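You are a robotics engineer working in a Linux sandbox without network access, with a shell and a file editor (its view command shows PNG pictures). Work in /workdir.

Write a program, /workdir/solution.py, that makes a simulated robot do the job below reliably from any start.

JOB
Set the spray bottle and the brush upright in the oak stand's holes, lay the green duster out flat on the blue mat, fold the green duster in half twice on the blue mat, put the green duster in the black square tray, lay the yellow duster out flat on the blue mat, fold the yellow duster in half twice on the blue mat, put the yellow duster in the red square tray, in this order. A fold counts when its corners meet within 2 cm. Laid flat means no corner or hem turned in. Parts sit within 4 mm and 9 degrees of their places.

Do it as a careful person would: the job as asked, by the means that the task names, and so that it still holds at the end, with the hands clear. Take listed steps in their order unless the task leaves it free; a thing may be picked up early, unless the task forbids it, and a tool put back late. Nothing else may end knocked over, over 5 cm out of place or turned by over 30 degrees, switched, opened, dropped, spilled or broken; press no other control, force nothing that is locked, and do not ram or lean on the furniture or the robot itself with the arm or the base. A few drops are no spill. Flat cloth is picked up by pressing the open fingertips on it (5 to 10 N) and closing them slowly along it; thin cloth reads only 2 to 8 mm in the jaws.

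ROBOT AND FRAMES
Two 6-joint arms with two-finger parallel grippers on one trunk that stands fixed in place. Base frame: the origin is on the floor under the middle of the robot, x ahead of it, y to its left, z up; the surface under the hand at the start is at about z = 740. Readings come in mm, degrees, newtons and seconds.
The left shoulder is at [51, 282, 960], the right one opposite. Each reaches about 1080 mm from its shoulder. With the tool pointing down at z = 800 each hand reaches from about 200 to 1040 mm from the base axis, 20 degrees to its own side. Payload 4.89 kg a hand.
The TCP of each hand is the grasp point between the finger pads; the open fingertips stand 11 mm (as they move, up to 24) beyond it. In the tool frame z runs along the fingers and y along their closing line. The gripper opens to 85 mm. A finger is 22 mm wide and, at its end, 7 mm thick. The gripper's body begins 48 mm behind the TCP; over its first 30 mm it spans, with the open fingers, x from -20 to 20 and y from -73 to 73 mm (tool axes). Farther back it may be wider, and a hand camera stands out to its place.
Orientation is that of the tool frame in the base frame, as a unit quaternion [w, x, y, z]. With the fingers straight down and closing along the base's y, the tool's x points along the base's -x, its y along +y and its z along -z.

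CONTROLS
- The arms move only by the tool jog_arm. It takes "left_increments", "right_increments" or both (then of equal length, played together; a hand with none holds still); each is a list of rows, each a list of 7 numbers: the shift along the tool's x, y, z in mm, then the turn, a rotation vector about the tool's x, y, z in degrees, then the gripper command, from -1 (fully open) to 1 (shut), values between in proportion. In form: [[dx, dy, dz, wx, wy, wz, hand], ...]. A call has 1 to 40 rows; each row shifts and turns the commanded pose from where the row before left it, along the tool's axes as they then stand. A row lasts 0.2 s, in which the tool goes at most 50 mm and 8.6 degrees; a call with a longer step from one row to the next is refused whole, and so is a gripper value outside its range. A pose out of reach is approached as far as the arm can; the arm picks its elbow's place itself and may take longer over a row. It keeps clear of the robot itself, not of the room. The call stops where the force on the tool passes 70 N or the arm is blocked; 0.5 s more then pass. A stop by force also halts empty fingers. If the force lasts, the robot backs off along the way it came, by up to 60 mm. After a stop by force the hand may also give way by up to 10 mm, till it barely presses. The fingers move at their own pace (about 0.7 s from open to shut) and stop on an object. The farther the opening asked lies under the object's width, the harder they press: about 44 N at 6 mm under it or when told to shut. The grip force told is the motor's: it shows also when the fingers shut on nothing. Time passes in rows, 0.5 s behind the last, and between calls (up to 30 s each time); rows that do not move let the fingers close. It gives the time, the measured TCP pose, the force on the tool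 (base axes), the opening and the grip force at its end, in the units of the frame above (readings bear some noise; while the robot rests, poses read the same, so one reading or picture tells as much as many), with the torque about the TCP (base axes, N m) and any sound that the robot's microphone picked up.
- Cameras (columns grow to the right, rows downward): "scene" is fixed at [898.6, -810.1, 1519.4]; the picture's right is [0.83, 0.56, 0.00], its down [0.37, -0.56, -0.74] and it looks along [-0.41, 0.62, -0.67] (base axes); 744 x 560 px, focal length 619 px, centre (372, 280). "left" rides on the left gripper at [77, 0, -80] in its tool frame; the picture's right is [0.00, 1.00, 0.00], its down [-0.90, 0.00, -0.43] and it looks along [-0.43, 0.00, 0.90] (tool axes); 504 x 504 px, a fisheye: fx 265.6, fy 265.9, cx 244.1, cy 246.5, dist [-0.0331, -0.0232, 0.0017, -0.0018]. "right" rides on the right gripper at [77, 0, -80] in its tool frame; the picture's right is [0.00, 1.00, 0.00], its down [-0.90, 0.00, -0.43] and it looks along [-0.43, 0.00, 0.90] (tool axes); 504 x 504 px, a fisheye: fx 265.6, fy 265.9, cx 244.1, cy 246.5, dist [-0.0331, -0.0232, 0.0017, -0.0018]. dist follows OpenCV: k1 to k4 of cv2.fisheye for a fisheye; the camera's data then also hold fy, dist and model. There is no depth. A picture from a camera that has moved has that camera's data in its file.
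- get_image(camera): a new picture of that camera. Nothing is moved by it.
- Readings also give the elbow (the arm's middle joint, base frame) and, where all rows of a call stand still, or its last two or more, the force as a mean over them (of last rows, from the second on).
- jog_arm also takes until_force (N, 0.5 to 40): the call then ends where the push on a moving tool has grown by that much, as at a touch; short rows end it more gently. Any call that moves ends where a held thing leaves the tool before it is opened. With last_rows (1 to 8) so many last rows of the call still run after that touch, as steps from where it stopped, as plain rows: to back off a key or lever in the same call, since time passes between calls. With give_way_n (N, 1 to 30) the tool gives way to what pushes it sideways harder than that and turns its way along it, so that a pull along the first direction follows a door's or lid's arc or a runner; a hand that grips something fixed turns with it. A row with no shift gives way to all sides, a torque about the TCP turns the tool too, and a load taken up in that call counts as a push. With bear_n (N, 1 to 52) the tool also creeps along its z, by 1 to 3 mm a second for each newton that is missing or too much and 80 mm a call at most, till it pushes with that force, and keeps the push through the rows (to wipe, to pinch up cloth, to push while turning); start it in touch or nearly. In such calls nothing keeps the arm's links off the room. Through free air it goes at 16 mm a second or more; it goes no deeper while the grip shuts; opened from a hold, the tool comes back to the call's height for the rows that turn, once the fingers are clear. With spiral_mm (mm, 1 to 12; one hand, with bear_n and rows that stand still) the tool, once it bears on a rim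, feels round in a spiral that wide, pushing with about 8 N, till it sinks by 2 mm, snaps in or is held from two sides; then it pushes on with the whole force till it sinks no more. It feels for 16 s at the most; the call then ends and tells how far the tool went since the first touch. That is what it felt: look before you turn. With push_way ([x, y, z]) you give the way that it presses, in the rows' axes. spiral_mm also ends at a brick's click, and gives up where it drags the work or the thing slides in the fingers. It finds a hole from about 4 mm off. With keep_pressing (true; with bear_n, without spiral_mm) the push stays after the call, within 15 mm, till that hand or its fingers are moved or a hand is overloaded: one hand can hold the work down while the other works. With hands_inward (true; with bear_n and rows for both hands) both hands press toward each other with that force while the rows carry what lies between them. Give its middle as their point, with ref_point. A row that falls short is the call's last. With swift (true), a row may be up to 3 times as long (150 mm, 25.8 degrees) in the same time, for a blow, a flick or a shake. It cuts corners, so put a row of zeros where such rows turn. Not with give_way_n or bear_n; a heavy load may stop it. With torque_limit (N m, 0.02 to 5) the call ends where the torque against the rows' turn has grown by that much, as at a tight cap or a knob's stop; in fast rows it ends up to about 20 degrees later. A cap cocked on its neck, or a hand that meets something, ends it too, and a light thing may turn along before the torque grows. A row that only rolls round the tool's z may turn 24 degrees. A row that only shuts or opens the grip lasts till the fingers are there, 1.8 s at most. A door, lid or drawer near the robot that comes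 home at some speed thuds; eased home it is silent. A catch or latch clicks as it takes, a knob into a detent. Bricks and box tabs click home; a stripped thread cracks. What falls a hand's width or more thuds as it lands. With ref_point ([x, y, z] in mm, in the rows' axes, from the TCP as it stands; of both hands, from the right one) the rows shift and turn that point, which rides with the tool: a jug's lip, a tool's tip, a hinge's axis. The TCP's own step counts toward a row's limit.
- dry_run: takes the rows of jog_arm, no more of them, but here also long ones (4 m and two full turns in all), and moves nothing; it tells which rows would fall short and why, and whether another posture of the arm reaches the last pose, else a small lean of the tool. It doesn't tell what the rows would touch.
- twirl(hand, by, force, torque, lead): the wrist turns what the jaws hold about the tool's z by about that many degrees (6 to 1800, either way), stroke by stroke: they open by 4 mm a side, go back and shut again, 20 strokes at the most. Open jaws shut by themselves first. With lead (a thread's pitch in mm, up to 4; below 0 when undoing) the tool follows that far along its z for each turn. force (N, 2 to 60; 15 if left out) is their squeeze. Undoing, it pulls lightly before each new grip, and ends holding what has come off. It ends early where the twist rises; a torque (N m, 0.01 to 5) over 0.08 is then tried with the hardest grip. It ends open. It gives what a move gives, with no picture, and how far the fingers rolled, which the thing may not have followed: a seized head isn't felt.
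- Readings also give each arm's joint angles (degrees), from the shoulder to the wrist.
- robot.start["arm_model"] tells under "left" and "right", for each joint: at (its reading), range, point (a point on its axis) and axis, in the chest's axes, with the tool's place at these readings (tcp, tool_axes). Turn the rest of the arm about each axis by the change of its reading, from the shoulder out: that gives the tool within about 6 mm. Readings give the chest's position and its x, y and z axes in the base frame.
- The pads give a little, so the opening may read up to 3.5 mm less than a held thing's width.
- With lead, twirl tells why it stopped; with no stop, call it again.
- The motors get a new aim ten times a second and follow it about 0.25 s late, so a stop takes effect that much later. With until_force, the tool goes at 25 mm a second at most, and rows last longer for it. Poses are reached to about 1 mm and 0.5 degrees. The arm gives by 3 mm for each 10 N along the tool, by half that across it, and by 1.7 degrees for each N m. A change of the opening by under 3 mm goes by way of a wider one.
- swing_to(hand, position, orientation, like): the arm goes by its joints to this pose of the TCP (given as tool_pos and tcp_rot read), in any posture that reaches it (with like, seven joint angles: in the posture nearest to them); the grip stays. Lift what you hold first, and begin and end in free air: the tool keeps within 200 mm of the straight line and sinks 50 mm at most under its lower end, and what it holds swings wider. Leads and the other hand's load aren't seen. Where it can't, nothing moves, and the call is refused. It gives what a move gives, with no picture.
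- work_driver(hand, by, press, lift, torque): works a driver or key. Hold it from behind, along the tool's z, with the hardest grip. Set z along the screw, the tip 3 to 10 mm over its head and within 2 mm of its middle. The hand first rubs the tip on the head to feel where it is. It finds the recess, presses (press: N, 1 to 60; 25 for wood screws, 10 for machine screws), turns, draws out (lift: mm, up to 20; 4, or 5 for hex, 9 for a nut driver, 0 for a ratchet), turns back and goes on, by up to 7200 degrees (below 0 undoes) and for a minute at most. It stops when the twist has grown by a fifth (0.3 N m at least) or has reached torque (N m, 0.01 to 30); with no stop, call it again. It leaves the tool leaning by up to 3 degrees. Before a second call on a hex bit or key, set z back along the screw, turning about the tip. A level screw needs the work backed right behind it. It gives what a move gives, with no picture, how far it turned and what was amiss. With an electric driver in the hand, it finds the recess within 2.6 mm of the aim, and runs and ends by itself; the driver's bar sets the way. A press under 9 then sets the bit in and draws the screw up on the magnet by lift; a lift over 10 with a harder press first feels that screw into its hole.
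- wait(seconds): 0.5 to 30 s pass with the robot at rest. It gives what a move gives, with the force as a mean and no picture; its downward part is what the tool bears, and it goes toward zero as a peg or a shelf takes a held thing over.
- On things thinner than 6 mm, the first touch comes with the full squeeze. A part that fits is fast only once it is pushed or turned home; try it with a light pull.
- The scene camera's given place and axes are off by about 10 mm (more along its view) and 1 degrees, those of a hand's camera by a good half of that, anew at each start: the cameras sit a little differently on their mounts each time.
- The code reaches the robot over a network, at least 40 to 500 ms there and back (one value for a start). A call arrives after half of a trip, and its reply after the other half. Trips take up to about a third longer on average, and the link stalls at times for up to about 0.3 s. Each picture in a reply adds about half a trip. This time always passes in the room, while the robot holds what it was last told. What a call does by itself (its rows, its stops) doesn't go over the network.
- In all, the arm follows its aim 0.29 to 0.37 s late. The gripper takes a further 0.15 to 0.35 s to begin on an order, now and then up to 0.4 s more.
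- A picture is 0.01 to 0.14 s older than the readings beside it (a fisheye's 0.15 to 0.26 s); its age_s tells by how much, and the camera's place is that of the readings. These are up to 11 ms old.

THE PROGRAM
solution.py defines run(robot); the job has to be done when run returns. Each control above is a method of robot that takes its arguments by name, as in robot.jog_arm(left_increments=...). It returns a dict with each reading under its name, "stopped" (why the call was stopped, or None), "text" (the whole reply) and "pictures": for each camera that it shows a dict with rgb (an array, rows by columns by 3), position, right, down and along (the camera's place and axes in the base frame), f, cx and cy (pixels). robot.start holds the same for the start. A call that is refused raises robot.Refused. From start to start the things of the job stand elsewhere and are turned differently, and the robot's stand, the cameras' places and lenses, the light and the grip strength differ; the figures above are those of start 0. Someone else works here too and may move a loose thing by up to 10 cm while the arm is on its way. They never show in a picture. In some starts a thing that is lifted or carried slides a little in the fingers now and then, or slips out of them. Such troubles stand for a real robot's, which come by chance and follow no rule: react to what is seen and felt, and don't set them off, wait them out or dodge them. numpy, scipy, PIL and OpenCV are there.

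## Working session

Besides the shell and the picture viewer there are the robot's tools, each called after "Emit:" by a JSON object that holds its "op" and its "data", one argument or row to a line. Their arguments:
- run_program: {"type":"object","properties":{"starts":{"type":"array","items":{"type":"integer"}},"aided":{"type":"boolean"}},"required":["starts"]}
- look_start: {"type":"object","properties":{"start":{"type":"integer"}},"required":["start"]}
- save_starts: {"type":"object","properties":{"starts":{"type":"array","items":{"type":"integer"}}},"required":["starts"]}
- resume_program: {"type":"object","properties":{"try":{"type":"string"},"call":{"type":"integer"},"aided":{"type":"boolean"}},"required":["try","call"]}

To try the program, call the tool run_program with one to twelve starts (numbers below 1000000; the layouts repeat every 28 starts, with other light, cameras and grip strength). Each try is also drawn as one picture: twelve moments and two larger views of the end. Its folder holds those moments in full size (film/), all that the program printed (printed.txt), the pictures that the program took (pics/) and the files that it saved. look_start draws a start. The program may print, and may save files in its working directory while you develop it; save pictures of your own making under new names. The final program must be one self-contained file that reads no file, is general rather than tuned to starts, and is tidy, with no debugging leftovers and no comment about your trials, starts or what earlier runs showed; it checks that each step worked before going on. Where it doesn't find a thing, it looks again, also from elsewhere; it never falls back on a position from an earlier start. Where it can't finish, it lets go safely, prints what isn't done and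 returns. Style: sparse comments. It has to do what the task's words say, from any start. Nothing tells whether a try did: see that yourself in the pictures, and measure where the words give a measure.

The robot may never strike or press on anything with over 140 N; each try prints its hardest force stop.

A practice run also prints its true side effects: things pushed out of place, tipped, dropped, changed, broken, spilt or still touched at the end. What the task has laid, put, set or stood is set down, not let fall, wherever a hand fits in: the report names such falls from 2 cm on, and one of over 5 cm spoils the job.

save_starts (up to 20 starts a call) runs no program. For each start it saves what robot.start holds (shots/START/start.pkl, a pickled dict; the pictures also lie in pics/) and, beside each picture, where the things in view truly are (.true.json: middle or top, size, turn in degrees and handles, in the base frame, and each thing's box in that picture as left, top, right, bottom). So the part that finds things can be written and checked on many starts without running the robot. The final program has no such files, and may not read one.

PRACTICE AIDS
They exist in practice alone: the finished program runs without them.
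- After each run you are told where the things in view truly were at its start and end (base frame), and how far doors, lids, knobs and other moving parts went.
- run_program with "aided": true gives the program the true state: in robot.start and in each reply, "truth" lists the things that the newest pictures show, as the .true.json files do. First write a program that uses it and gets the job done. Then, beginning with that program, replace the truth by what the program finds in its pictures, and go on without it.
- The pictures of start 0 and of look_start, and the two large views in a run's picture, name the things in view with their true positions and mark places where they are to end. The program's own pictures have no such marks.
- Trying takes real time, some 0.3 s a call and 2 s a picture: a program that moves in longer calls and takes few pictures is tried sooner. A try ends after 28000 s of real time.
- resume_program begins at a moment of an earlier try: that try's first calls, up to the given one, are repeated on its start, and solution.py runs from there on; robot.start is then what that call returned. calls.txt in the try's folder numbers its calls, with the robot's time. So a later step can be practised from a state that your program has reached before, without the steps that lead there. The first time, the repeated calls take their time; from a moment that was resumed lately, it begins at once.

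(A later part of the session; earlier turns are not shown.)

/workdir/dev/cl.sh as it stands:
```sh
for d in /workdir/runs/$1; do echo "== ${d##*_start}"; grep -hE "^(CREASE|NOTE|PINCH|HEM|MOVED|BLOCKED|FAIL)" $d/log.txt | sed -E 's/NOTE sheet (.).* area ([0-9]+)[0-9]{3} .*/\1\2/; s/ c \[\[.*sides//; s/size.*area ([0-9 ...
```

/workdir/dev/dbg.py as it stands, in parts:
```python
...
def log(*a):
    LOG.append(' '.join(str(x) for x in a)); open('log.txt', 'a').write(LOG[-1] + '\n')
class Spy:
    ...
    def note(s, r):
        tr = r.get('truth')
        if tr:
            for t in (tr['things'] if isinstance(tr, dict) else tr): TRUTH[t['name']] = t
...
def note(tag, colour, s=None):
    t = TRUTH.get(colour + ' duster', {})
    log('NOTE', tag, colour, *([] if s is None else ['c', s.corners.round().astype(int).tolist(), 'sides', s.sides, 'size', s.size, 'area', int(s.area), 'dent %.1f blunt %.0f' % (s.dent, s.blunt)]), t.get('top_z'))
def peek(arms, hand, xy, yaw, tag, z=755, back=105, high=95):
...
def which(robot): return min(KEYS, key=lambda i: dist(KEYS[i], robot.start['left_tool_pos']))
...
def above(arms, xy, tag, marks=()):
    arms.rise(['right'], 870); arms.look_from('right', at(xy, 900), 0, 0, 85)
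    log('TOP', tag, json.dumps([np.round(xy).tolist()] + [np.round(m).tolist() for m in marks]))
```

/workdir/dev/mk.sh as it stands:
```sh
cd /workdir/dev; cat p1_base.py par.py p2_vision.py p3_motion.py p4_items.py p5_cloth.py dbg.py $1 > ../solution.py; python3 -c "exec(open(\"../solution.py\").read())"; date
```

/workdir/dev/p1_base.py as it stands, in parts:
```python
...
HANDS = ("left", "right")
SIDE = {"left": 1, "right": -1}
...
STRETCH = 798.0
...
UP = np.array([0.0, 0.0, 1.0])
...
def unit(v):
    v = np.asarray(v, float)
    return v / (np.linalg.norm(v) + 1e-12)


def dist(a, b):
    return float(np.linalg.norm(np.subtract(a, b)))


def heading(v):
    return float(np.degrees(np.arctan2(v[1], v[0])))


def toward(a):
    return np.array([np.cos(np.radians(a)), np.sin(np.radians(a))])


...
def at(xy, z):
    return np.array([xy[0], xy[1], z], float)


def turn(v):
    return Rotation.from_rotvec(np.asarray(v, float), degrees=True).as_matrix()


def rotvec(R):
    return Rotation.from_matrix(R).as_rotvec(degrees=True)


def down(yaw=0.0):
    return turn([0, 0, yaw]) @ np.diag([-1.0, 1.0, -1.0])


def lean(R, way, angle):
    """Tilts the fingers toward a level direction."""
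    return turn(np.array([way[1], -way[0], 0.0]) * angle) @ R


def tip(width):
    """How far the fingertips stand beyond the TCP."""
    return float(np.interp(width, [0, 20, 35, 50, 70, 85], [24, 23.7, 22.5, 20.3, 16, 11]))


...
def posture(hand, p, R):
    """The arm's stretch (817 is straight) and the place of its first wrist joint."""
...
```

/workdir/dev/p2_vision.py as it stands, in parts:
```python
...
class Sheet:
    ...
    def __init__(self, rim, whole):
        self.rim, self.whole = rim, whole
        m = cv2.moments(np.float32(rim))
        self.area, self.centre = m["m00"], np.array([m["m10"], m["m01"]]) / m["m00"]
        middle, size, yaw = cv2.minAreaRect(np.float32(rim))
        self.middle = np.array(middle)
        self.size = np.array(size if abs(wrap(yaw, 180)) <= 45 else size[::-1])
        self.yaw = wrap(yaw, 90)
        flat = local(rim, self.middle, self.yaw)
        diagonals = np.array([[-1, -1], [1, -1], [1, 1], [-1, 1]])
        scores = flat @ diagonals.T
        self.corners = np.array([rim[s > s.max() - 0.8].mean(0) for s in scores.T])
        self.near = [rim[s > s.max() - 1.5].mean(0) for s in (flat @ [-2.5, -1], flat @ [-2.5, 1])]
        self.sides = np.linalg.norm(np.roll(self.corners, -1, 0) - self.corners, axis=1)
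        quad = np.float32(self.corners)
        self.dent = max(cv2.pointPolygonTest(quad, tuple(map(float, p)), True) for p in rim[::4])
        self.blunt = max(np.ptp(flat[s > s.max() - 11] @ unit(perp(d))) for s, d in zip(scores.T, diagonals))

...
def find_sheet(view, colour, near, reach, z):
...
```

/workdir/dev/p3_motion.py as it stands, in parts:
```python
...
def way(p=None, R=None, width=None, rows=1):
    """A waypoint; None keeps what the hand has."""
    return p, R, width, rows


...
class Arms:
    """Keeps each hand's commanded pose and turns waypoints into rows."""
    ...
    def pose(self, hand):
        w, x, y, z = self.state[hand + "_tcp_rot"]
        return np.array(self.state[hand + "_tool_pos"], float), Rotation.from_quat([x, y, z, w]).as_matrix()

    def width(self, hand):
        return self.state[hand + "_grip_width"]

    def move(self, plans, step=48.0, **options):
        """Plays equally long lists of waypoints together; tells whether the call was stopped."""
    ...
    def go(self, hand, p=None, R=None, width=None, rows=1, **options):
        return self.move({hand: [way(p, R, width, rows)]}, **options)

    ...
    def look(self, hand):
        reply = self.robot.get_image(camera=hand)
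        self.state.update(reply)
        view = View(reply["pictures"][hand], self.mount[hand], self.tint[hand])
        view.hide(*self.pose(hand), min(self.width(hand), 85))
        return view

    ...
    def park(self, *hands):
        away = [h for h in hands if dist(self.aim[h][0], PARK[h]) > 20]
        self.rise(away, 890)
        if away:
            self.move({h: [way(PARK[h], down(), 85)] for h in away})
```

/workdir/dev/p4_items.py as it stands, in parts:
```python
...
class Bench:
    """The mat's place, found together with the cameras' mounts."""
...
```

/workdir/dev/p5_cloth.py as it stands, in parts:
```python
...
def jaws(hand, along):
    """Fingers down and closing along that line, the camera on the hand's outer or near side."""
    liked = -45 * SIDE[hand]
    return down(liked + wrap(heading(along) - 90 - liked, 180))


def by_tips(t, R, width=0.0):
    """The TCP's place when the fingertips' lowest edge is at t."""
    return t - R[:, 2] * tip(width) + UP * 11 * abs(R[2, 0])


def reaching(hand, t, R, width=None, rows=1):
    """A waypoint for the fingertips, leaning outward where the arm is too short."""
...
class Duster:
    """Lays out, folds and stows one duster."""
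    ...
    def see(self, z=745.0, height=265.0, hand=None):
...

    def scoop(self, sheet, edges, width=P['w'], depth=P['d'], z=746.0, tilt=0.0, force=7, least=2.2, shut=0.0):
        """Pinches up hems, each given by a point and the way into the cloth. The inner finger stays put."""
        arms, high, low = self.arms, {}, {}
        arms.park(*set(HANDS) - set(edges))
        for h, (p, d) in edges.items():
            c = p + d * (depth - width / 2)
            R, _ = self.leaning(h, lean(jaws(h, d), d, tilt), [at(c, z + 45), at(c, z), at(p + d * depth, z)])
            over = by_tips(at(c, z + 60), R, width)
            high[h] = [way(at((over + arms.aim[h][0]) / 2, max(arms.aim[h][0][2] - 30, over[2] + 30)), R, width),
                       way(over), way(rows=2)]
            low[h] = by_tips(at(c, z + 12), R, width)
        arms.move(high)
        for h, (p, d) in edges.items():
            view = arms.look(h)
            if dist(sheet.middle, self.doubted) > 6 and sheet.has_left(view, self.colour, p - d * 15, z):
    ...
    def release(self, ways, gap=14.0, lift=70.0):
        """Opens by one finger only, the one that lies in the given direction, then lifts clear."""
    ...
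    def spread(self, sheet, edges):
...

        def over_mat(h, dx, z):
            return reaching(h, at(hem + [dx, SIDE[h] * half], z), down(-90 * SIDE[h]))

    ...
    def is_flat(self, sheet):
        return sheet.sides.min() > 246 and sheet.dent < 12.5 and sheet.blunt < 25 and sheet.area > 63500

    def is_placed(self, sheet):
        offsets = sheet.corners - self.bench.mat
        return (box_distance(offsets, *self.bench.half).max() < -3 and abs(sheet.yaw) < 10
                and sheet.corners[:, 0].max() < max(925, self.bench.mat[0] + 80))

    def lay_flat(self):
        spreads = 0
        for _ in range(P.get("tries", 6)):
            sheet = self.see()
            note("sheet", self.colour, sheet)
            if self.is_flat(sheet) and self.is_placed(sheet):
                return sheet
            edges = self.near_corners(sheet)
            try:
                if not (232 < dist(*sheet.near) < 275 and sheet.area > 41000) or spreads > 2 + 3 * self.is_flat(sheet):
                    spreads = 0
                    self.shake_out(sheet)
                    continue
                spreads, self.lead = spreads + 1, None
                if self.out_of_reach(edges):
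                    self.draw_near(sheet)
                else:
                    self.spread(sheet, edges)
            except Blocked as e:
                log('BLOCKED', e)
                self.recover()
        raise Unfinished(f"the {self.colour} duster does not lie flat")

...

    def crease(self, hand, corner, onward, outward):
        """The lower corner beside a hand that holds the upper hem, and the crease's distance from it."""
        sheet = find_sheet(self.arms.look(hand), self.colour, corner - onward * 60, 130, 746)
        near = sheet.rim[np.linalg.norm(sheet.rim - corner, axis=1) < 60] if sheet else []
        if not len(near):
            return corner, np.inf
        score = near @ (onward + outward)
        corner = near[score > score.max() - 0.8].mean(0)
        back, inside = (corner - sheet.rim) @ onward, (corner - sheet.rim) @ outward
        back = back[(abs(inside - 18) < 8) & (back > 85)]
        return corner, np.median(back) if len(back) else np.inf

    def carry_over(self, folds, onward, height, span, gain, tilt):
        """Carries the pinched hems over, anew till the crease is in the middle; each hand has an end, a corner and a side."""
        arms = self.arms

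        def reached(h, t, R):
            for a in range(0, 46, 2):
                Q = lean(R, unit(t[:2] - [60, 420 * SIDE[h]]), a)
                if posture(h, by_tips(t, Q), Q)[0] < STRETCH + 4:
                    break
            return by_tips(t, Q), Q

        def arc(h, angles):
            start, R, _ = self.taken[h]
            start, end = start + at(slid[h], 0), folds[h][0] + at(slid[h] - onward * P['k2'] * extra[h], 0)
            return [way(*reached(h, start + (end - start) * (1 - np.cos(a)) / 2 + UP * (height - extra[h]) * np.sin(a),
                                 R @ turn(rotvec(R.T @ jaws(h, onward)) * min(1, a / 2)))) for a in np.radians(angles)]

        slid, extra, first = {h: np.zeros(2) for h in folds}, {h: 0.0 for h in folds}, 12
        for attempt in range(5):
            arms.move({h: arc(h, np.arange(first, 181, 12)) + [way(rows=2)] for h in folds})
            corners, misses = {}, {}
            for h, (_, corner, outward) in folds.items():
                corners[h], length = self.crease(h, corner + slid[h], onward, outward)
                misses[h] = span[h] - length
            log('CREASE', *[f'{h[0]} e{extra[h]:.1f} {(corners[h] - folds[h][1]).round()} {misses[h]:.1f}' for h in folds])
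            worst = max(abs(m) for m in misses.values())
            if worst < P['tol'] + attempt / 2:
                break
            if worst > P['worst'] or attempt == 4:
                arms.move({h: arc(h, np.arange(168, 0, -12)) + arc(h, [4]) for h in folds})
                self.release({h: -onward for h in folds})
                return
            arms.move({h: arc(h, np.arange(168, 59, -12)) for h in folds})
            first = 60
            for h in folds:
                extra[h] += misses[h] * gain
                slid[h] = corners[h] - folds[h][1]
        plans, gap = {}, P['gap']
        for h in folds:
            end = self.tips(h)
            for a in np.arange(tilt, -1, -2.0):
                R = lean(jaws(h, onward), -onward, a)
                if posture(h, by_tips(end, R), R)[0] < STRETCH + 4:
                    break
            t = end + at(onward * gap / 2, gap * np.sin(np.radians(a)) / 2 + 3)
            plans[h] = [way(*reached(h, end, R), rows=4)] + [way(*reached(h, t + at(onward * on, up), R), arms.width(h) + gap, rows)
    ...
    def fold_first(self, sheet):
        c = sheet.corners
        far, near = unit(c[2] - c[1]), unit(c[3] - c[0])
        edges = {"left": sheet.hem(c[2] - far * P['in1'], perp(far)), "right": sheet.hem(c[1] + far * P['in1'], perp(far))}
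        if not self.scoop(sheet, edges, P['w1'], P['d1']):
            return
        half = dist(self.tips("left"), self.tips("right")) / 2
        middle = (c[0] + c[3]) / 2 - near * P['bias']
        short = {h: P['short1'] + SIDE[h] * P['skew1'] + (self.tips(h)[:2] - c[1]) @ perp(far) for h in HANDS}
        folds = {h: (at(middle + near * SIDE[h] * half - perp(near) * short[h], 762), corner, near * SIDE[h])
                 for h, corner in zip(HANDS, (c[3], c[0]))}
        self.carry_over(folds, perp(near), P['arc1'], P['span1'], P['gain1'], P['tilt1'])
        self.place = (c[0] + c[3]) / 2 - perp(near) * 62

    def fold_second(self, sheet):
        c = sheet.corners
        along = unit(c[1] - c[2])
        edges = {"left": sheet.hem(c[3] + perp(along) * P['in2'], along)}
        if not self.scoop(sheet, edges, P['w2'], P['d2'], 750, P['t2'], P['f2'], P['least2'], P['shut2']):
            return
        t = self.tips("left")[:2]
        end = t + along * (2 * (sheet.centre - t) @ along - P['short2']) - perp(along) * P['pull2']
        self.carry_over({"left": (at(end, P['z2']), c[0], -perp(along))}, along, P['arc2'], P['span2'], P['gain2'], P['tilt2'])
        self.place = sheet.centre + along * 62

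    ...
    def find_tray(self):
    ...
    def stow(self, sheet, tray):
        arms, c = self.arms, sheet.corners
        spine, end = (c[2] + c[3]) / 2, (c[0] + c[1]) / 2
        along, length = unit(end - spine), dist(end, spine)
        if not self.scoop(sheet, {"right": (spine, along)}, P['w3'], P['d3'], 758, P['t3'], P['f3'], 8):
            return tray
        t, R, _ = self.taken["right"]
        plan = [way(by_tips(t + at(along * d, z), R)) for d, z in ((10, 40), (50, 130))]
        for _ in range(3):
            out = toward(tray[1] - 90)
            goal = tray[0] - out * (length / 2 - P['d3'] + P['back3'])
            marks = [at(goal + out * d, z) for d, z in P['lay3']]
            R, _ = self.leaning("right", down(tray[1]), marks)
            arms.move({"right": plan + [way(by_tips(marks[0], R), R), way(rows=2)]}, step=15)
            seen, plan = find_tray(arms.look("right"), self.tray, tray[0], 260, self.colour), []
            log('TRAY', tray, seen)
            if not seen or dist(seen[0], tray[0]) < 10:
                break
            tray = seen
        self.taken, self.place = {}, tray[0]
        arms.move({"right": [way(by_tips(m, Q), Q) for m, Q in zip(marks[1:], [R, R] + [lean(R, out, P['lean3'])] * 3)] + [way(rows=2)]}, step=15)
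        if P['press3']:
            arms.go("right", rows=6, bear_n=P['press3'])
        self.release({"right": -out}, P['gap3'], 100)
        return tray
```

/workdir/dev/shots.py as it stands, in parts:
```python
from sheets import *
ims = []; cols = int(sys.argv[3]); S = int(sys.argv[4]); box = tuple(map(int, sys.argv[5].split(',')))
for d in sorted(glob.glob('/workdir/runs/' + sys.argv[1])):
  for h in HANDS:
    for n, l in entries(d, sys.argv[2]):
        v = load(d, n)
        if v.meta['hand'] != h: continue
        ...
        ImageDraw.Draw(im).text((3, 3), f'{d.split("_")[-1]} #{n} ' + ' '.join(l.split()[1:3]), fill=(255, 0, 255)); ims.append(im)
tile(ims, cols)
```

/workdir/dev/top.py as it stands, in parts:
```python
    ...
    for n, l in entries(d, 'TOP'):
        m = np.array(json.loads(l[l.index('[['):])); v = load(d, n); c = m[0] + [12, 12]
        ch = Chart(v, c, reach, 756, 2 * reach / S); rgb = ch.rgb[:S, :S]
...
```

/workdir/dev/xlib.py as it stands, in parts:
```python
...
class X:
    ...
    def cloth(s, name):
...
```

```bash
cd /workdir/dev; cp p5_cloth.py old2_p5.py; python3 - <<'E'
s=open('p5_cloth.py').read()
a=s.index("    def crease("); b=s.index("        plans, gap = {}, P['gap']")
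new='''    def crease(self, hand, corner, onward, outward):
        """How far the lower hem has slid beside a hand that holds the upper one, and the crease's distance from it."""
        sheet = find_sheet(self.arms.look(hand), self.colour, corner - onward * 60, 130, 746)
        if not sheet:
            return 0.0, np.inf
        ahead, inside = (sheet.rim - corner) @ onward, (corner - sheet.rim) @ outward
        hem, back = ahead[(inside < 22) & (abs(ahead) < 40)], ahead[(abs(inside - 20) < 8) & (ahead < -85)]
        if not (len(hem) and len(back)):
            return 0.0, np.inf
        return np.percentile(hem, 95), np.percentile(hem, 95) - np.median(back)

    def carry_over(self, folds, onward, height, span, gain, tol, tilt):
        """Carries the pinched hems over, anew till the crease is in the middle; each hand has an end, a corner and a side."""
        arms = self.arms

        def reached(h, t, R):
            for a in range(0, 46, 2):
                Q = lean(R, unit(t[:2] - [60, 420 * SIDE[h]]), a)
                if posture(h, by_tips(t, Q), Q)[0] < STRETCH + 4:
                    break
            return by_tips(t, Q), Q

        def arc(h, angles):
            start, R, _ = self.taken[h]
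            start, end = start + at(onward * slid[h], 0), folds[h][0] + at(onward * (slid[h] - P['k2'] * extra), 0)
            return [way(*reached(h, start + (end - start) * (1 - np.cos(a)) / 2 + UP * (height - extra) * np.sin(a),
                                 R @ turn(rotvec(R.T @ jaws(h, onward)) * min(1, a / 2)))) for a in np.radians(angles)]

        slid, extra, first = dict.fromkeys(folds, 0.0), 0.0, 12
        for attempt in range(5):
            arms.move({h: arc(h, np.arange(first, 181, 12)) + [way(rows=2)] for h in folds})
            slides, lengths = zip(*[self.crease(h, corner, onward, outward) for h, (_, corner, outward) in folds.items()])
            miss = span - np.mean(lengths)
            log('CREASE', f'e{extra:.1f}', np.round(slides).astype(int), np.round(span - np.array(lengths), 1))
            lost = abs(miss) > 13 or np.ptp(lengths) > 13
            if not lost and abs(miss) < tol + attempt / 2:
                break
            if lost or attempt == 4:
                arms.move({h: arc(h, np.arange(168, 0, -12)) + arc(h, [4]) for h in folds})
                self.release({h: -onward for h in folds})
                return
            arms.move({h: arc(h, np.arange(168, 59, -12)) for h in folds})
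            slid, extra, first = dict(zip(folds, slides)), extra + miss * gain / (1 + attempt / 2), 60
'''
s=s[:a]+new+s[b:]
s=s.replace("P['gain1'], P['tilt1']","P['gain1'], P['tol1'], P['tilt1']").replace("P['gain2'], P['tilt2']","P['gain2'], P['tol2'], P['tilt2']")
s=s.replace("middle = (c[0] + c[3]) / 2 - near * P['bias']","middle = (c[0] + c[3]) / 2 - near * min(P['bias'], 7 - sheet.shear)")
s=s.replace("if self.is_flat(sheet) and self.is_placed(sheet):","if self.is_flat(sheet) and self.is_placed(sheet) and (-10 < sheet.shear < 2 or spreads > 3):")
s=s.replace("""        def over_mat(h, dx, z):
            return reaching(h, at(hem + [dx, SIDE[h] * half], z), down(-90 * SIDE[h]))""","""        def over_mat(h, dx, z):
            return reaching(h, at(hem + [dx, SIDE[h] * half - P['side'] * max(dx - 10, 0) / 214], z), down(-90 * SIDE[h]))""")
s+='''
    def sweep(self, R, widths, force):
        """Opens or shuts the right hand slowly, its fingertips bearing on the cloth."""
        arms = self.arms
        arms.go("right", rows=8, bear_n=force)
        base = arms.aim["right"][0] + R[:, 2] * tip(arms.width("right"))
        arms.move({"right": [way(base - R[:, 2] * tip(w), width=w) for w in widths] + [way(rows=3)]}, bear_n=force)

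    def ridge(self, sheet, goal, yaw, across, wide, force):
        arms = self.arms
        R, p = down(sheet.yaw + across), sheet.centre
        arms.park("left")
        arms.move({"right": [way(by_tips(at(p, 830), R, wide), R, wide), way(by_tips(at(p, 775), R, wide), rows=3), way()]})
        self.sweep(R, np.arange(wide, -1, -4), force)
        log('PINCH', arms.width("right"), arms.pose("right")[0][2])
        arms.look("right"); log('SHOT', 'ridge')
        Q = down(yaw + across)
        arms.move({"right": [way(by_tips(at(p, 830), R), rows=5), way(by_tips(at(p + [0, -80], 840), R)), way(by_tips(at(goal, 830), Q), Q), way(rows=2)]}, step=25)
        arms.look("right"); log('SHOT', 'lifted')
        arms.move({"right": [way(by_tips(at(goal, 768), Q), rows=5)]})
        self.sweep(Q, np.arange(arms.width("right"), wide, 4), P['f4'])
        arms.look("right"); log('SHOT', 'opened')
        arms.go("right", arms.aim["right"][0] + UP * 90, rows=5)
        self.place = goal
'''
open('p5_cloth.py','w').write(s)
s=open('p2_vision.py').read()
s=s.replace("""        quad = np.float32(self.corners)
""","""        a, b, c, d = self.corners
        self.shear = (b + c - a - d) @ unit(d - a + c - b) / 2
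        quad = np.float32(self.corners)
""")
s=s.replace("for s, d in zip(scores.T, diagonals))","for s, d in zip(scores.T, diagonals))")
open('p2_vision.py','w').write(s)
s=open('dbg.py').read()
s=s.replace("'dent %.1f blunt %.0f' % (s.dent, s.blunt)]","'dent %.1f blunt %.0f shear %.0f' % (s.dent, s.blunt, s.shear)]")
open('dbg.py','w').write(s)
s=open('cl.sh').read()
s=s.replace(r"s/NOTE sheet (.).* area ([0-9]+)[0-9]{3} .*/\1\2/",r"s/NOTE sheet (.).* area ([0-9]+)[0-9]{3} .*shear (\S*).*/\1\2s\3/")
open('cl.sh','w').write(s)
E
cat > par.py <<'E'

P = dict(w=36, d=26, side=0, w1=30, d1=19.5, in1=30, short1=19, skew1=1, bias=6, arc1=102.5, tilt1=30, gap=30, span1=130.5, gain1=1.0, tol1=2,
         in2=55, w2=38, d2=27, t2=10, f2=9, least2=4, shut2=0, short2=8, pull2=0, z2=770, arc2=94.5, tilt2=25, span2=142, gain2=0.6, tol2=3,
         k2=1.5, w3=60, d3=45, t3=0, f3=7, back3=8, gap3=32, lean3=0, press3=4, f4=4,
         lay3=((115, 876), (110, 836), (60, 795), (25, 768), (0, 759)))

E
cat > m_cloth.py <<'E'
VAR = {6: dict(side=10), 19: dict(side=10)}
RID = {6: [(0, 80, 8)] * 3, 19: [(-90, 80, 8)] * 3, 10: [(0, 64, 8), (-90, 64, 8), (0, 80, 12)]}
COLS = (('green', 'black'), ('yellow', 'red'))
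def run(robot):
    P.update(VAR.get(which(robot), {})); log('PAR', P)
    arms = Arms(Spy(robot))
    bench = Bench(arms)
    for colour, tray in COLS:
        try:
            d = Duster(arms, bench, colour, tray)
            for _ in range(4):
                s = s0 = d.lay_flat()
                d.fold_first(s)
                s = s1 = d.see(750, 240); note('fold1', colour, s)
                if s.area < 45000: break
            for _ in range(4):
                d.fold_second(s)
                t = d.find_tray()
                s = d.see(758, 195, 'right'); note('fold2', colour, s)
                if s.area < 25000: break
                s = d.see(750, 240)
            above(arms, s1.corners[0], 'mat', [s0.corners[0], s1.corners[0]])
            for i, r in enumerate(RID[which(robot)]):
                d.ridge(s, *(t if i == 2 else (s.centre, s.yaw)), *r)
                s = d.see(758, 195, 'right'); note('stow', colour, s)
                above(arms, s.corners[0], f'{r}')
        except (Unfinished, Blocked) as e:
            print('FAIL', e); log('FAIL', e); break
    arms.park(*HANDS)
E
sh mk.sh m_cloth.py
```

```text
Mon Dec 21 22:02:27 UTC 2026
```

Emit:
{"op": "run_program", "data": {
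  "starts": [6,19,10],
  "aided": true
}}

```text
start 6: the program ran to its end; ended at 617 s after 310 calls; force stops 0; side effects: none; picture: runs/025_start6/film.png
truly, at the start (base frame, mm): oak stand middle [776.0, -469.0, 756.0], turned 163.0 degrees; spray bottle middle [504.0, -462.0, 790.0], turned 164.0 degrees; dusting brush middle [564.0, -474.0, 780.0], turned -70.0 degrees; green duster middle [582.0, 394.0, 751.0]; blue mat top [685.0, 45.0, 742.0], turned -90.0 degrees; duster tray black top [573.0, -279.0, 744.0], turned -89.0 degrees; yellow duster middle [832.0, 382.0, 753.0]; duster tray red top [779.0, -281.0, 744.0], turned -81.0 degrees; square tray middle [573.0, -279.0, 750.0], turned -89.0 degrees; square tray middle [779.0, -281.0, 750.0], turned -81.0 degrees
truly, at the end (base frame, mm): oak stand middle [776.0, -469.0, 756.0], turned 163.0 degrees; spray bottle middle [504.0, -462.0, 790.0], turned 164.0 degrees; dusting brush middle [564.0, -474.0, 780.0], turned -70.0 degrees; green duster middle [569.0, -275.0, 771.0]; blue mat top [685.0, 45.0, 742.0], turned -90.0 degrees; duster tray black top [573.0, -279.0, 744.0], turned -89.0 degrees; yellow duster middle [781.0, -279.0, 770.0]; duster tray red top [779.0, -281.0, 744.0], turned -81.0 degrees; square tray middle [573.0, -279.0, 750.0], turned -89.0 degrees

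start 19: the program ran to its end; ended at 634 s after 292 calls; force stops 0; side effects: none; picture: runs/025_start19/film.png
truly, at the start (base frame, mm): oak stand middle [754.0, -482.0, 756.0], turned -30.0 degrees; spray bottle middle [534.0, -422.0, 790.0], turned 38.0 degrees; dusting brush middle [641.0, -522.0, 780.0], turned -132.0 degrees; green duster middle [520.0, 391.0, 751.0]; blue mat top [635.0, -5.0, 742.0], turned -90.0 degrees; duster tray black top [540.0, -290.0, 744.0], turned -91.0 degrees; yellow duster middle [814.0, 320.0, 753.0]; duster tray red top [812.0, -287.0, 744.0], turned -70.0 degrees; square tray middle [540.0, -290.0, 750.0], turned -91.0 degrees; square tray middle [812.0, -287.0, 750.0], turned -70.0 degrees
truly, at the end (base frame, mm): oak stand middle [754.0, -482.0, 756.0], turned -30.0 degrees; spray bottle middle [534.0, -422.0, 790.0], turned 38.0 degrees; dusting brush middle [641.0, -522.0, 780.0], turned -132.0 degrees; green duster middle [537.0, -290.0, 766.0]; blue mat top [635.0, -5.0, 742.0], turned -90.0 degrees; duster tray black top [540.0, -290.0, 744.0], turned -91.0 degrees; yellow duster middle [817.0, -283.0, 766.0]; duster tray red top [812.0, -287.0, 744.0], turned -70.0 degrees; square tray middle [540.0, -290.0, 750.0], turned -91.0 degrees

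start 10: the program ran to its end; ended at 541 s after 278 calls; force stops 0; side effects: none; picture: runs/025_start10/film.png
truly, at the start (base frame, mm): oak stand middle [687.0, -433.0, 756.0], turned -69.0 degrees; spray bottle middle [936.0, -482.0, 790.0], turned -53.0 degrees; dusting brush middle [867.0, -495.0, 780.0], turned 107.0 degrees; green duster middle [659.0, 361.0, 751.0]; blue mat top [785.0, 45.0, 742.0], turned -90.0 degrees; duster tray black top [654.0, -237.0, 744.0], turned -93.0 degrees; yellow duster middle [937.0, 402.0, 753.0]; duster tray red top [863.0, -284.0, 744.0], turned -78.0 degrees; square tray middle [654.0, -237.0, 750.0], turned -93.0 degrees; square tray middle [863.0, -284.0, 750.0], turned -78.0 degrees
truly, at the end (base frame, mm): oak stand middle [687.0, -433.0, 756.0], turned -69.0 degrees; spray bottle middle [936.0, -482.0, 790.0], turned -53.0 degrees; dusting brush middle [867.0, -495.0, 780.0], turned 107.0 degrees; green duster middle [651.0, -232.0, 769.0]; blue mat top [785.0, 45.0, 742.0], turned -90.0 degrees; duster tray black top [654.0, -237.0, 744.0], turned -93.0 degrees; yellow duster middle [862.0, -296.0, 766.0]; duster tray red top [863.0, -284.0, 744.0], turned -78.0 degrees
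```

```bash
cd /workdir/dev; sh cl.sh '025*'; python3 sheets.py '025*' 'NOTE (fold2|stow)' 100 755 8 200; cp ../v/m.png ../v/n.png; python3 shots.py '025_start6' 'SHOT (ridge|lifted|opened)' 6 260 100,130,400,400
```

```text
== 10
g49s-2|p[4.4,6.4]|g66s-1|p[6.2,2.6]|e0.0 [-6 0] [1.9 -3.3]|fold1 [123 268 130 256] A330 |p[6.5]|e0.0 [2] [-2.6]|fold2 [126 137 130 132] A173 |p17.8 779 stow [130 127 127 123] A164 
p19.0 779 stow [131 125 128 133] A168 
p22.2 778 stow [118 90.3 141 88] A132 
y45s-13|p[4.4]|y61s-1|p[3.9,7.4]|y65s-4|p[4.1,6.3]|e0.0 [-3 -1] [3.8 12.5]|e8.1 [-1 -2] [-2.2 12.4]|fold1 [245 245 249 250] A630 |y65s-3|p[6.5,6.9]|e0.0 [-3 0] [2.7 3.7]|e3.2 [-2 1] [1.3 1.6]|fold1 [120 266 127 257] A322 |p[8.1]|e0.0 [-9] [0.4]|fold2 [128 132 132 129] A171 |p19.5 778 stow [125 126 127 122] A164 
p17.6 779 stow [130 125 124 126] A162 
p24.3 776 stow [129 99.8 129 118] A155 
== 19
g48s-1|p[5.1,5.9]|g65s-1|p[4.0,5.2]|e0.0 [-5 -8] [0.7 -1.1]|fold1 [122 267 129 257] A329 |p[9.8]|e0.0 [-2] [0.1]|fold2 [131 135 133 132] A175 |p19.3 779 stow [130 131 132 131] A171 
p19.3 779 stow [130 130 132 132] A171 
p19.5 779 stow [109 124 116 122] A158 
y45s-10|MOVED|y45s-10|p[3.9,6.0]|y56s2|p[4.5,3.4]|y65s4|p[4.6,5.5]|y65s-5|p[5.3,4.7]|e0.0 [-5 -2] [4.3 3.7]|e4.0 [-3 -2] [0.4 1.7]|fold1 [125 271 128 256] A327 |p[10.5]|e0.0 [-3] [1.5]|fold2 [129 137 129 131] A175 |p57.2 774 stow [129 133 130 132] A173 
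p18.9 779 stow [127 131 127 131] A168 
p19.6 779 stow [106 117 102 131] A146 
== 6
g49s-3|p[6.3,6.3]|g66s-3|p[4.7,4.9]|e0.0 [-7 -5] [4.9 -1.5]|fold1 [125 267 129 253] A329 |p[7.7]|e0.0 [0] [6.5]|e3.9 [-1] [-1]|fold2 [131 130 131 132] A172 |p20.2 780 stow [131 125 127 130] A168 
p20.1 779 stow [129 118 123 134] A163 
p20.7 779 stow [118 86.3 141 88.1] A121 
y46s-8|MOVED|y45s-9|p[3.7,7.4]|y55s7|p[3.9,3.5]|y65s2|p[6.5,3.2]|y65s-7|p[4.0,6.0]|y66s3|p[4.7,3.7]|e0.0 [-4 -1] [-0.2 -2.8]|fold1 [125 270 128 255] A334 |p[6.9]|e0.0 [-5] [-1.1]|fold2 [125 132 127 129] A170 |p18.6 778 stow [125 130 118 133] A168 
p19.7 779 stow [123 129 118 132] A166 
p20.0 780 stow [117 93.7 132 79.5] A119 
```

View /workdir/v/n.png

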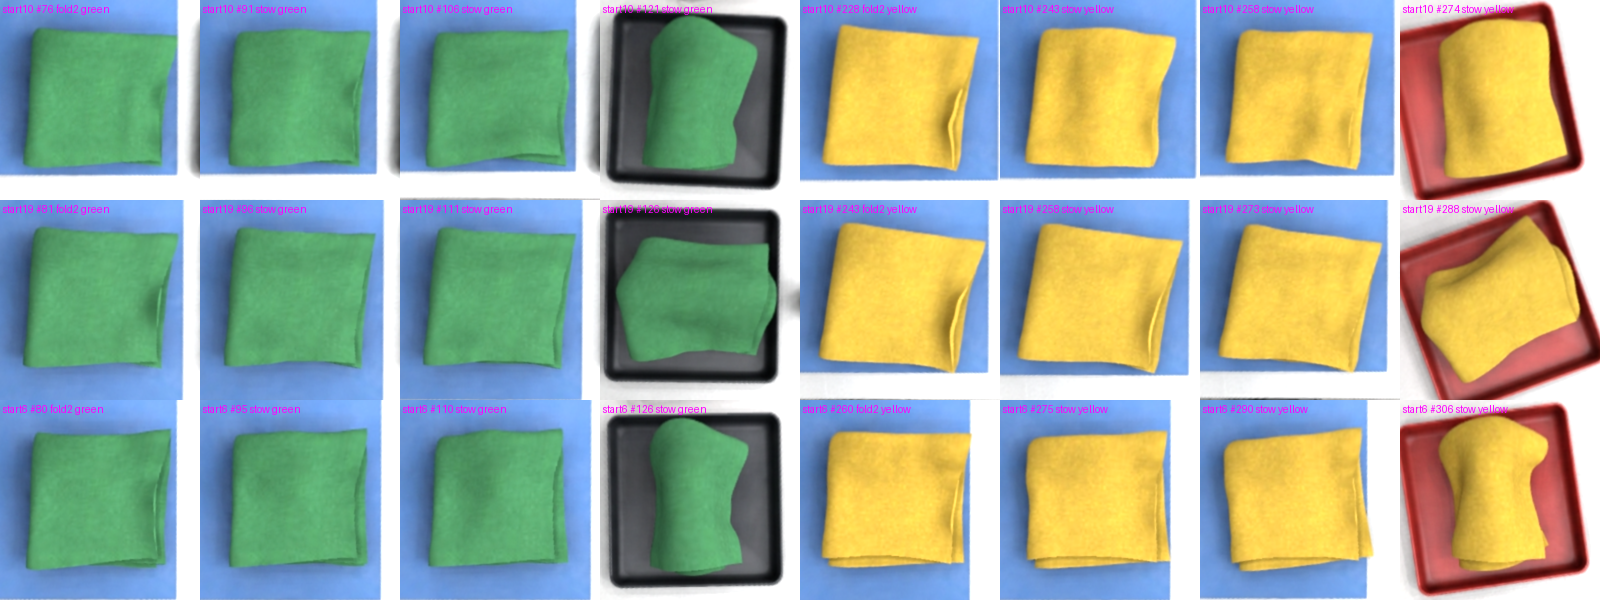

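View /workdir/v/m.png

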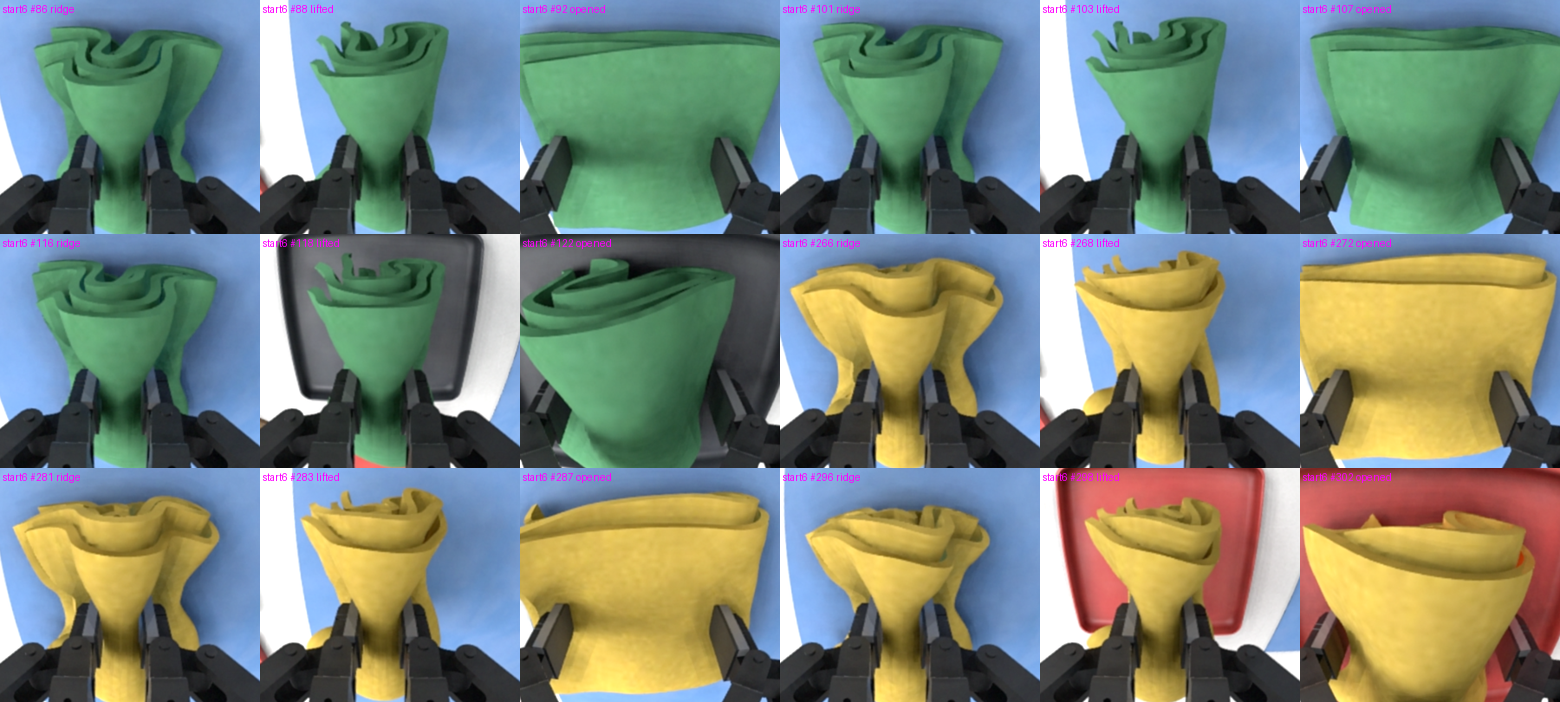

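```bash
cd /workdir/dev; python3 top.py '025*' 8; python3 - <<'E'
s=open('p5_cloth.py').read()
s=s.replace("force=7, least=2.2, shut=0.0):","force=7, least=2.2, shut=0.0, R0=None):").replace("lean(jaws(h, d), d, tilt), [at(c, z + 45)","lean(jaws(h, d) if R0 is None else R0, d, tilt), [at(c, z + 45)")
old=s[s.index("        spine, end = (c[2]"):s.index("        t, R, _ = self.taken[\"right\"]\n        plan = ")]
new='''        c = np.roll(c, P['edge'], 0)
        spine, end = (c[2] + c[3]) / 2, (c[0] + c[1]) / 2
        along, length = unit(end - spine), dist(end, spine)
        flip = 180 * (P['edge'] == 2)
        if not self.scoop(sheet, {"right": sheet.hem(spine, along)}, P['w3'], P['d3'], 758, P['t3'], P['f3'], 8, P['shut3'], down(heading(along) + 90 + flip)):
            return tray
'''
s=s.replace(old,new).replace("out = toward(tray[1] - 90)","out = toward(tray[1] - 90 + flip)")
s=s.replace("Q = down(yaw + across)","Q = down(yaw + across)").replace("""        arms.look("right"); log('SHOT', 'ridge')\n""","").replace("""        arms.look("right"); log('SHOT', 'lifted')\n""","").replace("""        arms.look("right"); log('SHOT', 'opened')\n""","")
s=s.replace("way(by_tips(at(p + [0, -80], 840), R)), ","")
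open('p5_cloth.py','w').write(s)
E
cat >> par.py <<'E'
P.update(edge=0, shut3=0)

E
cat > m_cloth.py <<'E'
VAR = {6: dict(side=0), 19: dict(side=10)}
STO = {10: [dict(edge=1), dict(edge=1, press3=0), dict(edge=0, shut3=7, press3=4)], 19: [dict(edge=3), dict(edge=1, d3=55, w3=68), dict(edge=2, d3=45, w3=60)],
       7: [dict(edge=2), dict(edge=1), dict(edge=3)]}
COLS = (('green', 'black'), ('yellow', 'red'))
def run(robot):
    P.update(VAR.get(which(robot), {})); log('PAR', P); P0 = dict(P)
    arms = Arms(Spy(robot))
    bench = Bench(arms)
    for colour, tray in COLS:
        try:
            P.update(P0)
            d = Duster(arms, bench, colour, tray)
            for _ in range(4):
                s = s0 = d.lay_flat()
                d.fold_first(s)
                s = s1 = d.see(750, 240); note('fold1', colour, s)
                if s.area < 45000: break
            for _ in range(4):
                d.fold_second(s)
                t = d.find_tray()
                s = d.see(758, 195, 'right'); note('fold2', colour, s)
                if s.area < 25000: break
                s = d.see(750, 240)
            home = s.centre + [20, 0]
            for i, r in enumerate(STO[which(robot)]):
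                P.update(r)
                above(arms, s.corners[0], 'mat')
                d.stow(s, t)
                s = d.see(760, 195, 'right'); note('stow', colour, s)
                k = {0: 0, 1: 1, 2: 0, 3: 3}[P['edge']]
                above(arms, s.corners[(4 - k) % 4 if False else k], str(list(r.values())), )
                if i == 2: break
                turned = {0: 0, 1: 90, 2: 0, 3: -90}[P['edge']]
                s.yaw += turned
                d.ridge(s, home, 0, -90 if turned >= 0 else 90, 72, 8)
                s = d.see(758, 195, 'right'); note('back', colour, s)
        except (Unfinished, Blocked) as e:
            print('FAIL', e); log('FAIL', e); break
    arms.park(*HANDS)
E
python3 - <<'E'
s=open('/workdir/dev/top.py').read()
open('/workdir/dev/top.py','w').write(s.replace("c = m[0] + [12, 12]","c = m[0] + ([12, 12] if len(m) > 1 else [0, 0])"))
E
sh mk.sh m_cloth.py
```

```text
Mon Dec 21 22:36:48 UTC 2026
```

View /workdir/v/m.png

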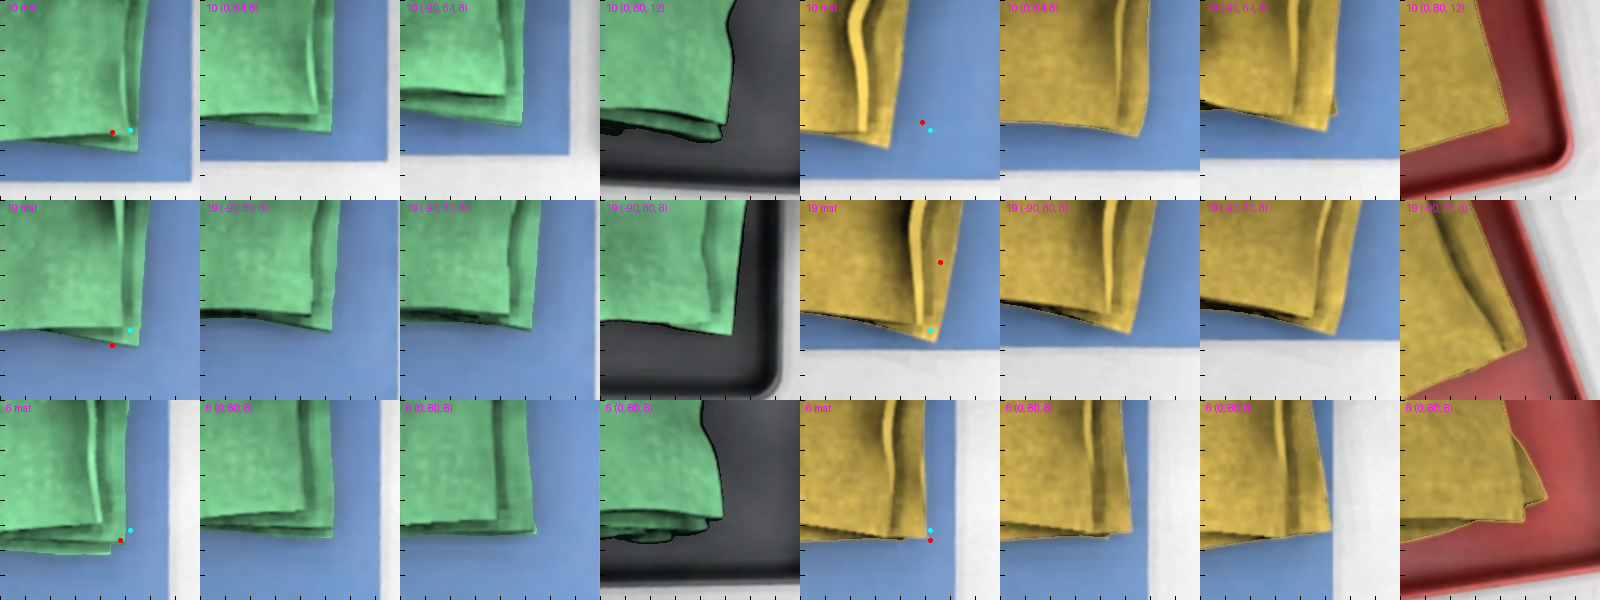

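Emit:
{"op": "run_program", "data": {
  "starts": [7,19,10],
  "aided": true
}}

```text
start 7: the program ran to its end; ended at 701 s after 311 calls; force stops 0; side effects: none; picture: runs/026_start7/film.png
truly, at the start (base frame, mm): oak stand middle [687.0, -396.0, 756.0], turned 169.0 degrees; spray bottle middle [885.0, -476.0, 790.0], turned 158.0 degrees; dusting brush middle [790.0, -460.0, 780.0], turned -69.0 degrees; green duster middle [675.0, 397.0, 751.0]; blue mat top [785.0, 45.0, 742.0], turned -90.0 degrees; duster tray black top [692.0, -232.0, 744.0], turned -88.0 degrees; yellow duster middle [906.0, 411.0, 753.0]; duster tray red top [913.0, -264.0, 744.0], turned -79.0 degrees; square tray middle [692.0, -232.0, 750.0], turned -88.0 degrees; square tray middle [913.0, -264.0, 750.0], turned -79.0 degrees
truly, at the end (base frame, mm): oak stand middle [687.0, -396.0, 756.0], turned 169.0 degrees; spray bottle middle [885.0, -476.0, 790.0], turned 158.0 degrees; dusting brush middle [790.0, -460.0, 780.0], turned -69.0 degrees; green duster middle [697.0, -254.0, 761.0]; blue mat top [785.0, 45.0, 742.0], turned -90.0 degrees; duster tray black top [692.0, -231.0, 744.0], turned -88.0 degrees; yellow duster middle [918.0, -272.0, 760.0]; duster tray red top [913.0, -264.0, 744.0], turned -79.0 degrees

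start 19: the program ran to its end; ended at 864 s after 411 calls; force stops 0; side effects: none; picture: runs/026_start19/film.png
truly, at the start (base frame, mm): oak stand middle [754.0, -482.0, 756.0], turned -30.0 degrees; spray bottle middle [534.0, -422.0, 790.0], turned 38.0 degrees; dusting brush middle [641.0, -522.0, 780.0], turned -132.0 degrees; green duster middle [520.0, 391.0, 751.0]; blue mat top [635.0, -5.0, 742.0], turned -90.0 degrees; duster tray black top [540.0, -290.0, 744.0], turned -91.0 degrees; yellow duster middle [814.0, 320.0, 753.0]; duster tray red top [812.0, -287.0, 744.0], turned -70.0 degrees; square tray middle [540.0, -290.0, 750.0], turned -91.0 degrees; square tray middle [812.0, -287.0, 750.0], turned -70.0 degrees
truly, at the end (base frame, mm): oak stand middle [754.0, -482.0, 756.0], turned -30.0 degrees; spray bottle middle [534.0, -422.0, 790.0], turned 38.0 degrees; dusting brush middle [641.0, -522.0, 780.0], turned -132.0 degrees; green duster middle [551.0, -275.0, 763.0]; blue mat top [635.0, -5.0, 742.0], turned -90.0 degrees; duster tray black top [540.0, -290.0, 744.0], turned -91.0 degrees; yellow duster middle [795.0, -283.0, 769.0]; duster tray red top [813.0, -281.0, 744.0], turned -69.0 degrees; square tray middle [540.0, -290.0, 750.0], turned -91.0 degrees

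start 10: the program ran to its end; ended at 346 s after 167 calls; force stops 0; side effects: polish green on the floor; picture: runs/026_start10/film.png
truly, at the start (base frame, mm): oak stand middle [687.0, -433.0, 756.0], turned -69.0 degrees; spray bottle middle [936.0, -482.0, 790.0], turned -53.0 degrees; dusting brush middle [867.0, -495.0, 780.0], turned 107.0 degrees; green duster middle [659.0, 361.0, 751.0]; blue mat top [785.0, 45.0, 742.0], turned -90.0 degrees; duster tray black top [654.0, -237.0, 744.0], turned -93.0 degrees; yellow duster middle [937.0, 402.0, 753.0]; duster tray red top [863.0, -284.0, 744.0], turned -78.0 degrees; square tray middle [654.0, -237.0, 750.0], turned -93.0 degrees; square tray middle [863.0, -284.0, 750.0], turned -78.0 degrees
truly, at the end (base frame, mm): oak stand middle [687.0, -433.0, 756.0], turned -69.0 degrees; spray bottle middle [936.0, -482.0, 790.0], turned -53.0 degrees; dusting brush middle [867.0, -495.0, 780.0], turned 107.0 degrees; green duster middle [438.0, -185.0, 19.0]; blue mat top [785.0, 45.0, 742.0], turned -90.0 degrees; duster tray black top [654.0, -236.0, 744.0], turned -93.0 degrees; yellow duster middle [937.0, 402.0, 753.0]; duster tray red top [863.0, -284.0, 744.0], turned -78.0 degrees
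FAIL the green duster was not found
```

```bash
cd /workdir/dev; sh cl.sh '026*' '^(h|e)'; grep -vE "PIC|settle" ../runs/026_start10/log.txt | grep -B22 -m1 -A3 "NOTE back\|FAIL" | head -5 | cut -c1-200;  grep -nE "ridge|sweep" ../runs/026_start10/log.txt | cut -c1-220 | tail -12; python3 sheets.py '026*' 'NOTE (fold2|stow|back)' 100 755 12 133; cp ../v/m.png ../v/n.png; python3 top.py '026*' 6
```

```text
== 10
g48s-3|p[4.5,4.7]|g66s-0|p[5.8,2.9]|fold1 [121 267 125 261] A330 |p[6.9]|fold2 [127 137 131 131] A174 |p[10.7] stow [147 123 123 130] A179 
p13.3 781|back [193 123 134 74.6] A191 |p[9.5] stow [171 102 132 110] A193 
p17.3 780|back [63.8 202 67 166] A182 |p[10.2]|FAIL the duster was not found|== 19
g48s-0|p[6.8,6.2]|g66s-2|p[4.7,4.7]|fold1 [124 268 129 255] A331 |p[8.4]|fold2 [130 138 129 134] A176 |p[11.4] stow [127 85.2 177 122] A191 
p14.1 779|back [109 94.1 138 121] A160 |p[6.2] stow [109 122 140 125] A174 
p20.9 781|back [122 146 95.7 117] A172 |p[10.4] stow [120 151 90.4 202] A214 
y46s-9|MOVED|y45s-10|p[4.7,4.7]|y64s-8|p[4.5,6.5]|y65s7|p[7.3,6.4]|y64s-9|p[3.3,0.0]|fold1 [247 245 248 252] A624 |y64s-10|p[2.8,1.5]|fold1 [246 246 247 253] A623 |y64s-10|p[6.0,5.2]|fold1 [127 270 127 253] A328 |p[10.0]|fold2 [131 131 131 132] A173 |p[10.4] stow [129 135 113 130] A184 
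p12.3 779|back [113 144 132 123] A179 |p[8.5] stow [79.2 133 114 132] A157 
p50.1 780|back [75.9 132 108 132] A154 |p[8.7] stow [123 88.6 134 119] A168 
== 7
g49s-4|p[6.1,5.7]|g66s-2|p[4.4,5.2]|fold1 [121 267 125 261] A331 |p[6.3]|fold2 [131 132 132 130] A171 |p[9.6] stow [118 133 139 174] A212 
p16.9 781|back [127 127 129 163] A187 |p[9.1] stow [163 134 122 135] A191 
p19.6 778|back [83.8 155 116 158] A183 |p[8.4] stow [175 76.2 133 138] A193 
y45s-12|p[4.2]|y62s-2|p[2.9,6.2]|y64s-4|p[5.1,4.5]|fold1 [126 267 129 255] A328 |p[6.3]|fold2 [132 128 129 129] A168 |p[10.6] stow [118 126 134 185] A205 
p13.6 780|back [119 123 126 162] A182 |p[10.6] stow [143 131 112 135] A180 
p54.4 776|back [127 142 113 155] A185 |p[11.6] stow [132 123 151 131] A189 
#81 t=157.7 scoop:806<stow:1040 {'bear_n': 7} | r [708.8, -43.1, 772.1] F[0.0, 0.4, 4.1] w61.0  
#82 t=161.2 scoop:807<stow:1040 {'bear_n': 7} | r [681.2, -41.0, 776.8] F[0.3, 1.0, 10.4] w10.7  
PINCH [10.7]
#83 t=168.5 stow:1049  | r [649.6, -322.8, 894.9] F[0.2, 0.4, -0.1] w8.1  
TRAY (array([ 655.1, -235.6]), np.float64(-2.6958275969357857)) (array([ 654.5, -236.5]), np.float64(-2.8146203394262557))
121:#96 t=198.3 ridge:1078  | r [679.3, -35.9, 791.3] F[0.8, 0.6, 2.3] w11.8  
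122:#97 t=200.7 sweep:1065<ridge:1079 {'bear_n': 4} | r [679.4, -35.8, 787.6] F[1.1, 0.5, 3.2] w11.8  
123:#98 t=207.4 sweep:1067<ridge:1079 {'bear_n': 4} | r [678.8, -36.2, 771.2] F[-0.1, 0.1, 2.0] w71.8  
124:#99 t=209.2 ridge:1080  | r [679.3, -37.1, 860.5] F[0.4, 0.5, 0.3] w71.8  
153:#121 t=253.1 ridge:1073  | r [662.8, -223.2, 789.7] F[-0.1, 0.0, 0.3] w72.2  
154:#122 t=256.4 sweep:1065<ridge:1074 {'bear_n': 8} | r [663.4, -223.4, 772.3] F[-0.4, 0.4, 5.2] w72.7  
155:#123 t=261.9 sweep:1067<ridge:1074 {'bear_n': 8} | r [663.7, -223.7, 780.5] F[-1.1, -1.0, 7.4] w17.3  
157:#124 t=266.7 ridge:1077  | r [678.2, -35.9, 851.7] F[-0.1, 0.0, -0.2] w14.5  
158:#125 t=268.4 ridge:1078  | r [678.6, -36.0, 790.0] F[1.1, -0.4, 1.1] w14.5  
159:#126 t=270.8 sweep:1065<ridge:1079 {'bear_n': 4} | r [678.3, -35.9, 786.9] F[-0.4, -0.1, 2.3] w14.5  
160:#127 t=276.5 sweep:1067<ridge:1079 {'bear_n': 4} | r [677.7, -35.5, 772.8] F[-0.7, -0.4, 2.9] w70.5  
161:#128 t=278.3 ridge:1080  | r [677.5, -35.8, 863.1] F[0.2, 0.4, -0.4] w70.5  
```

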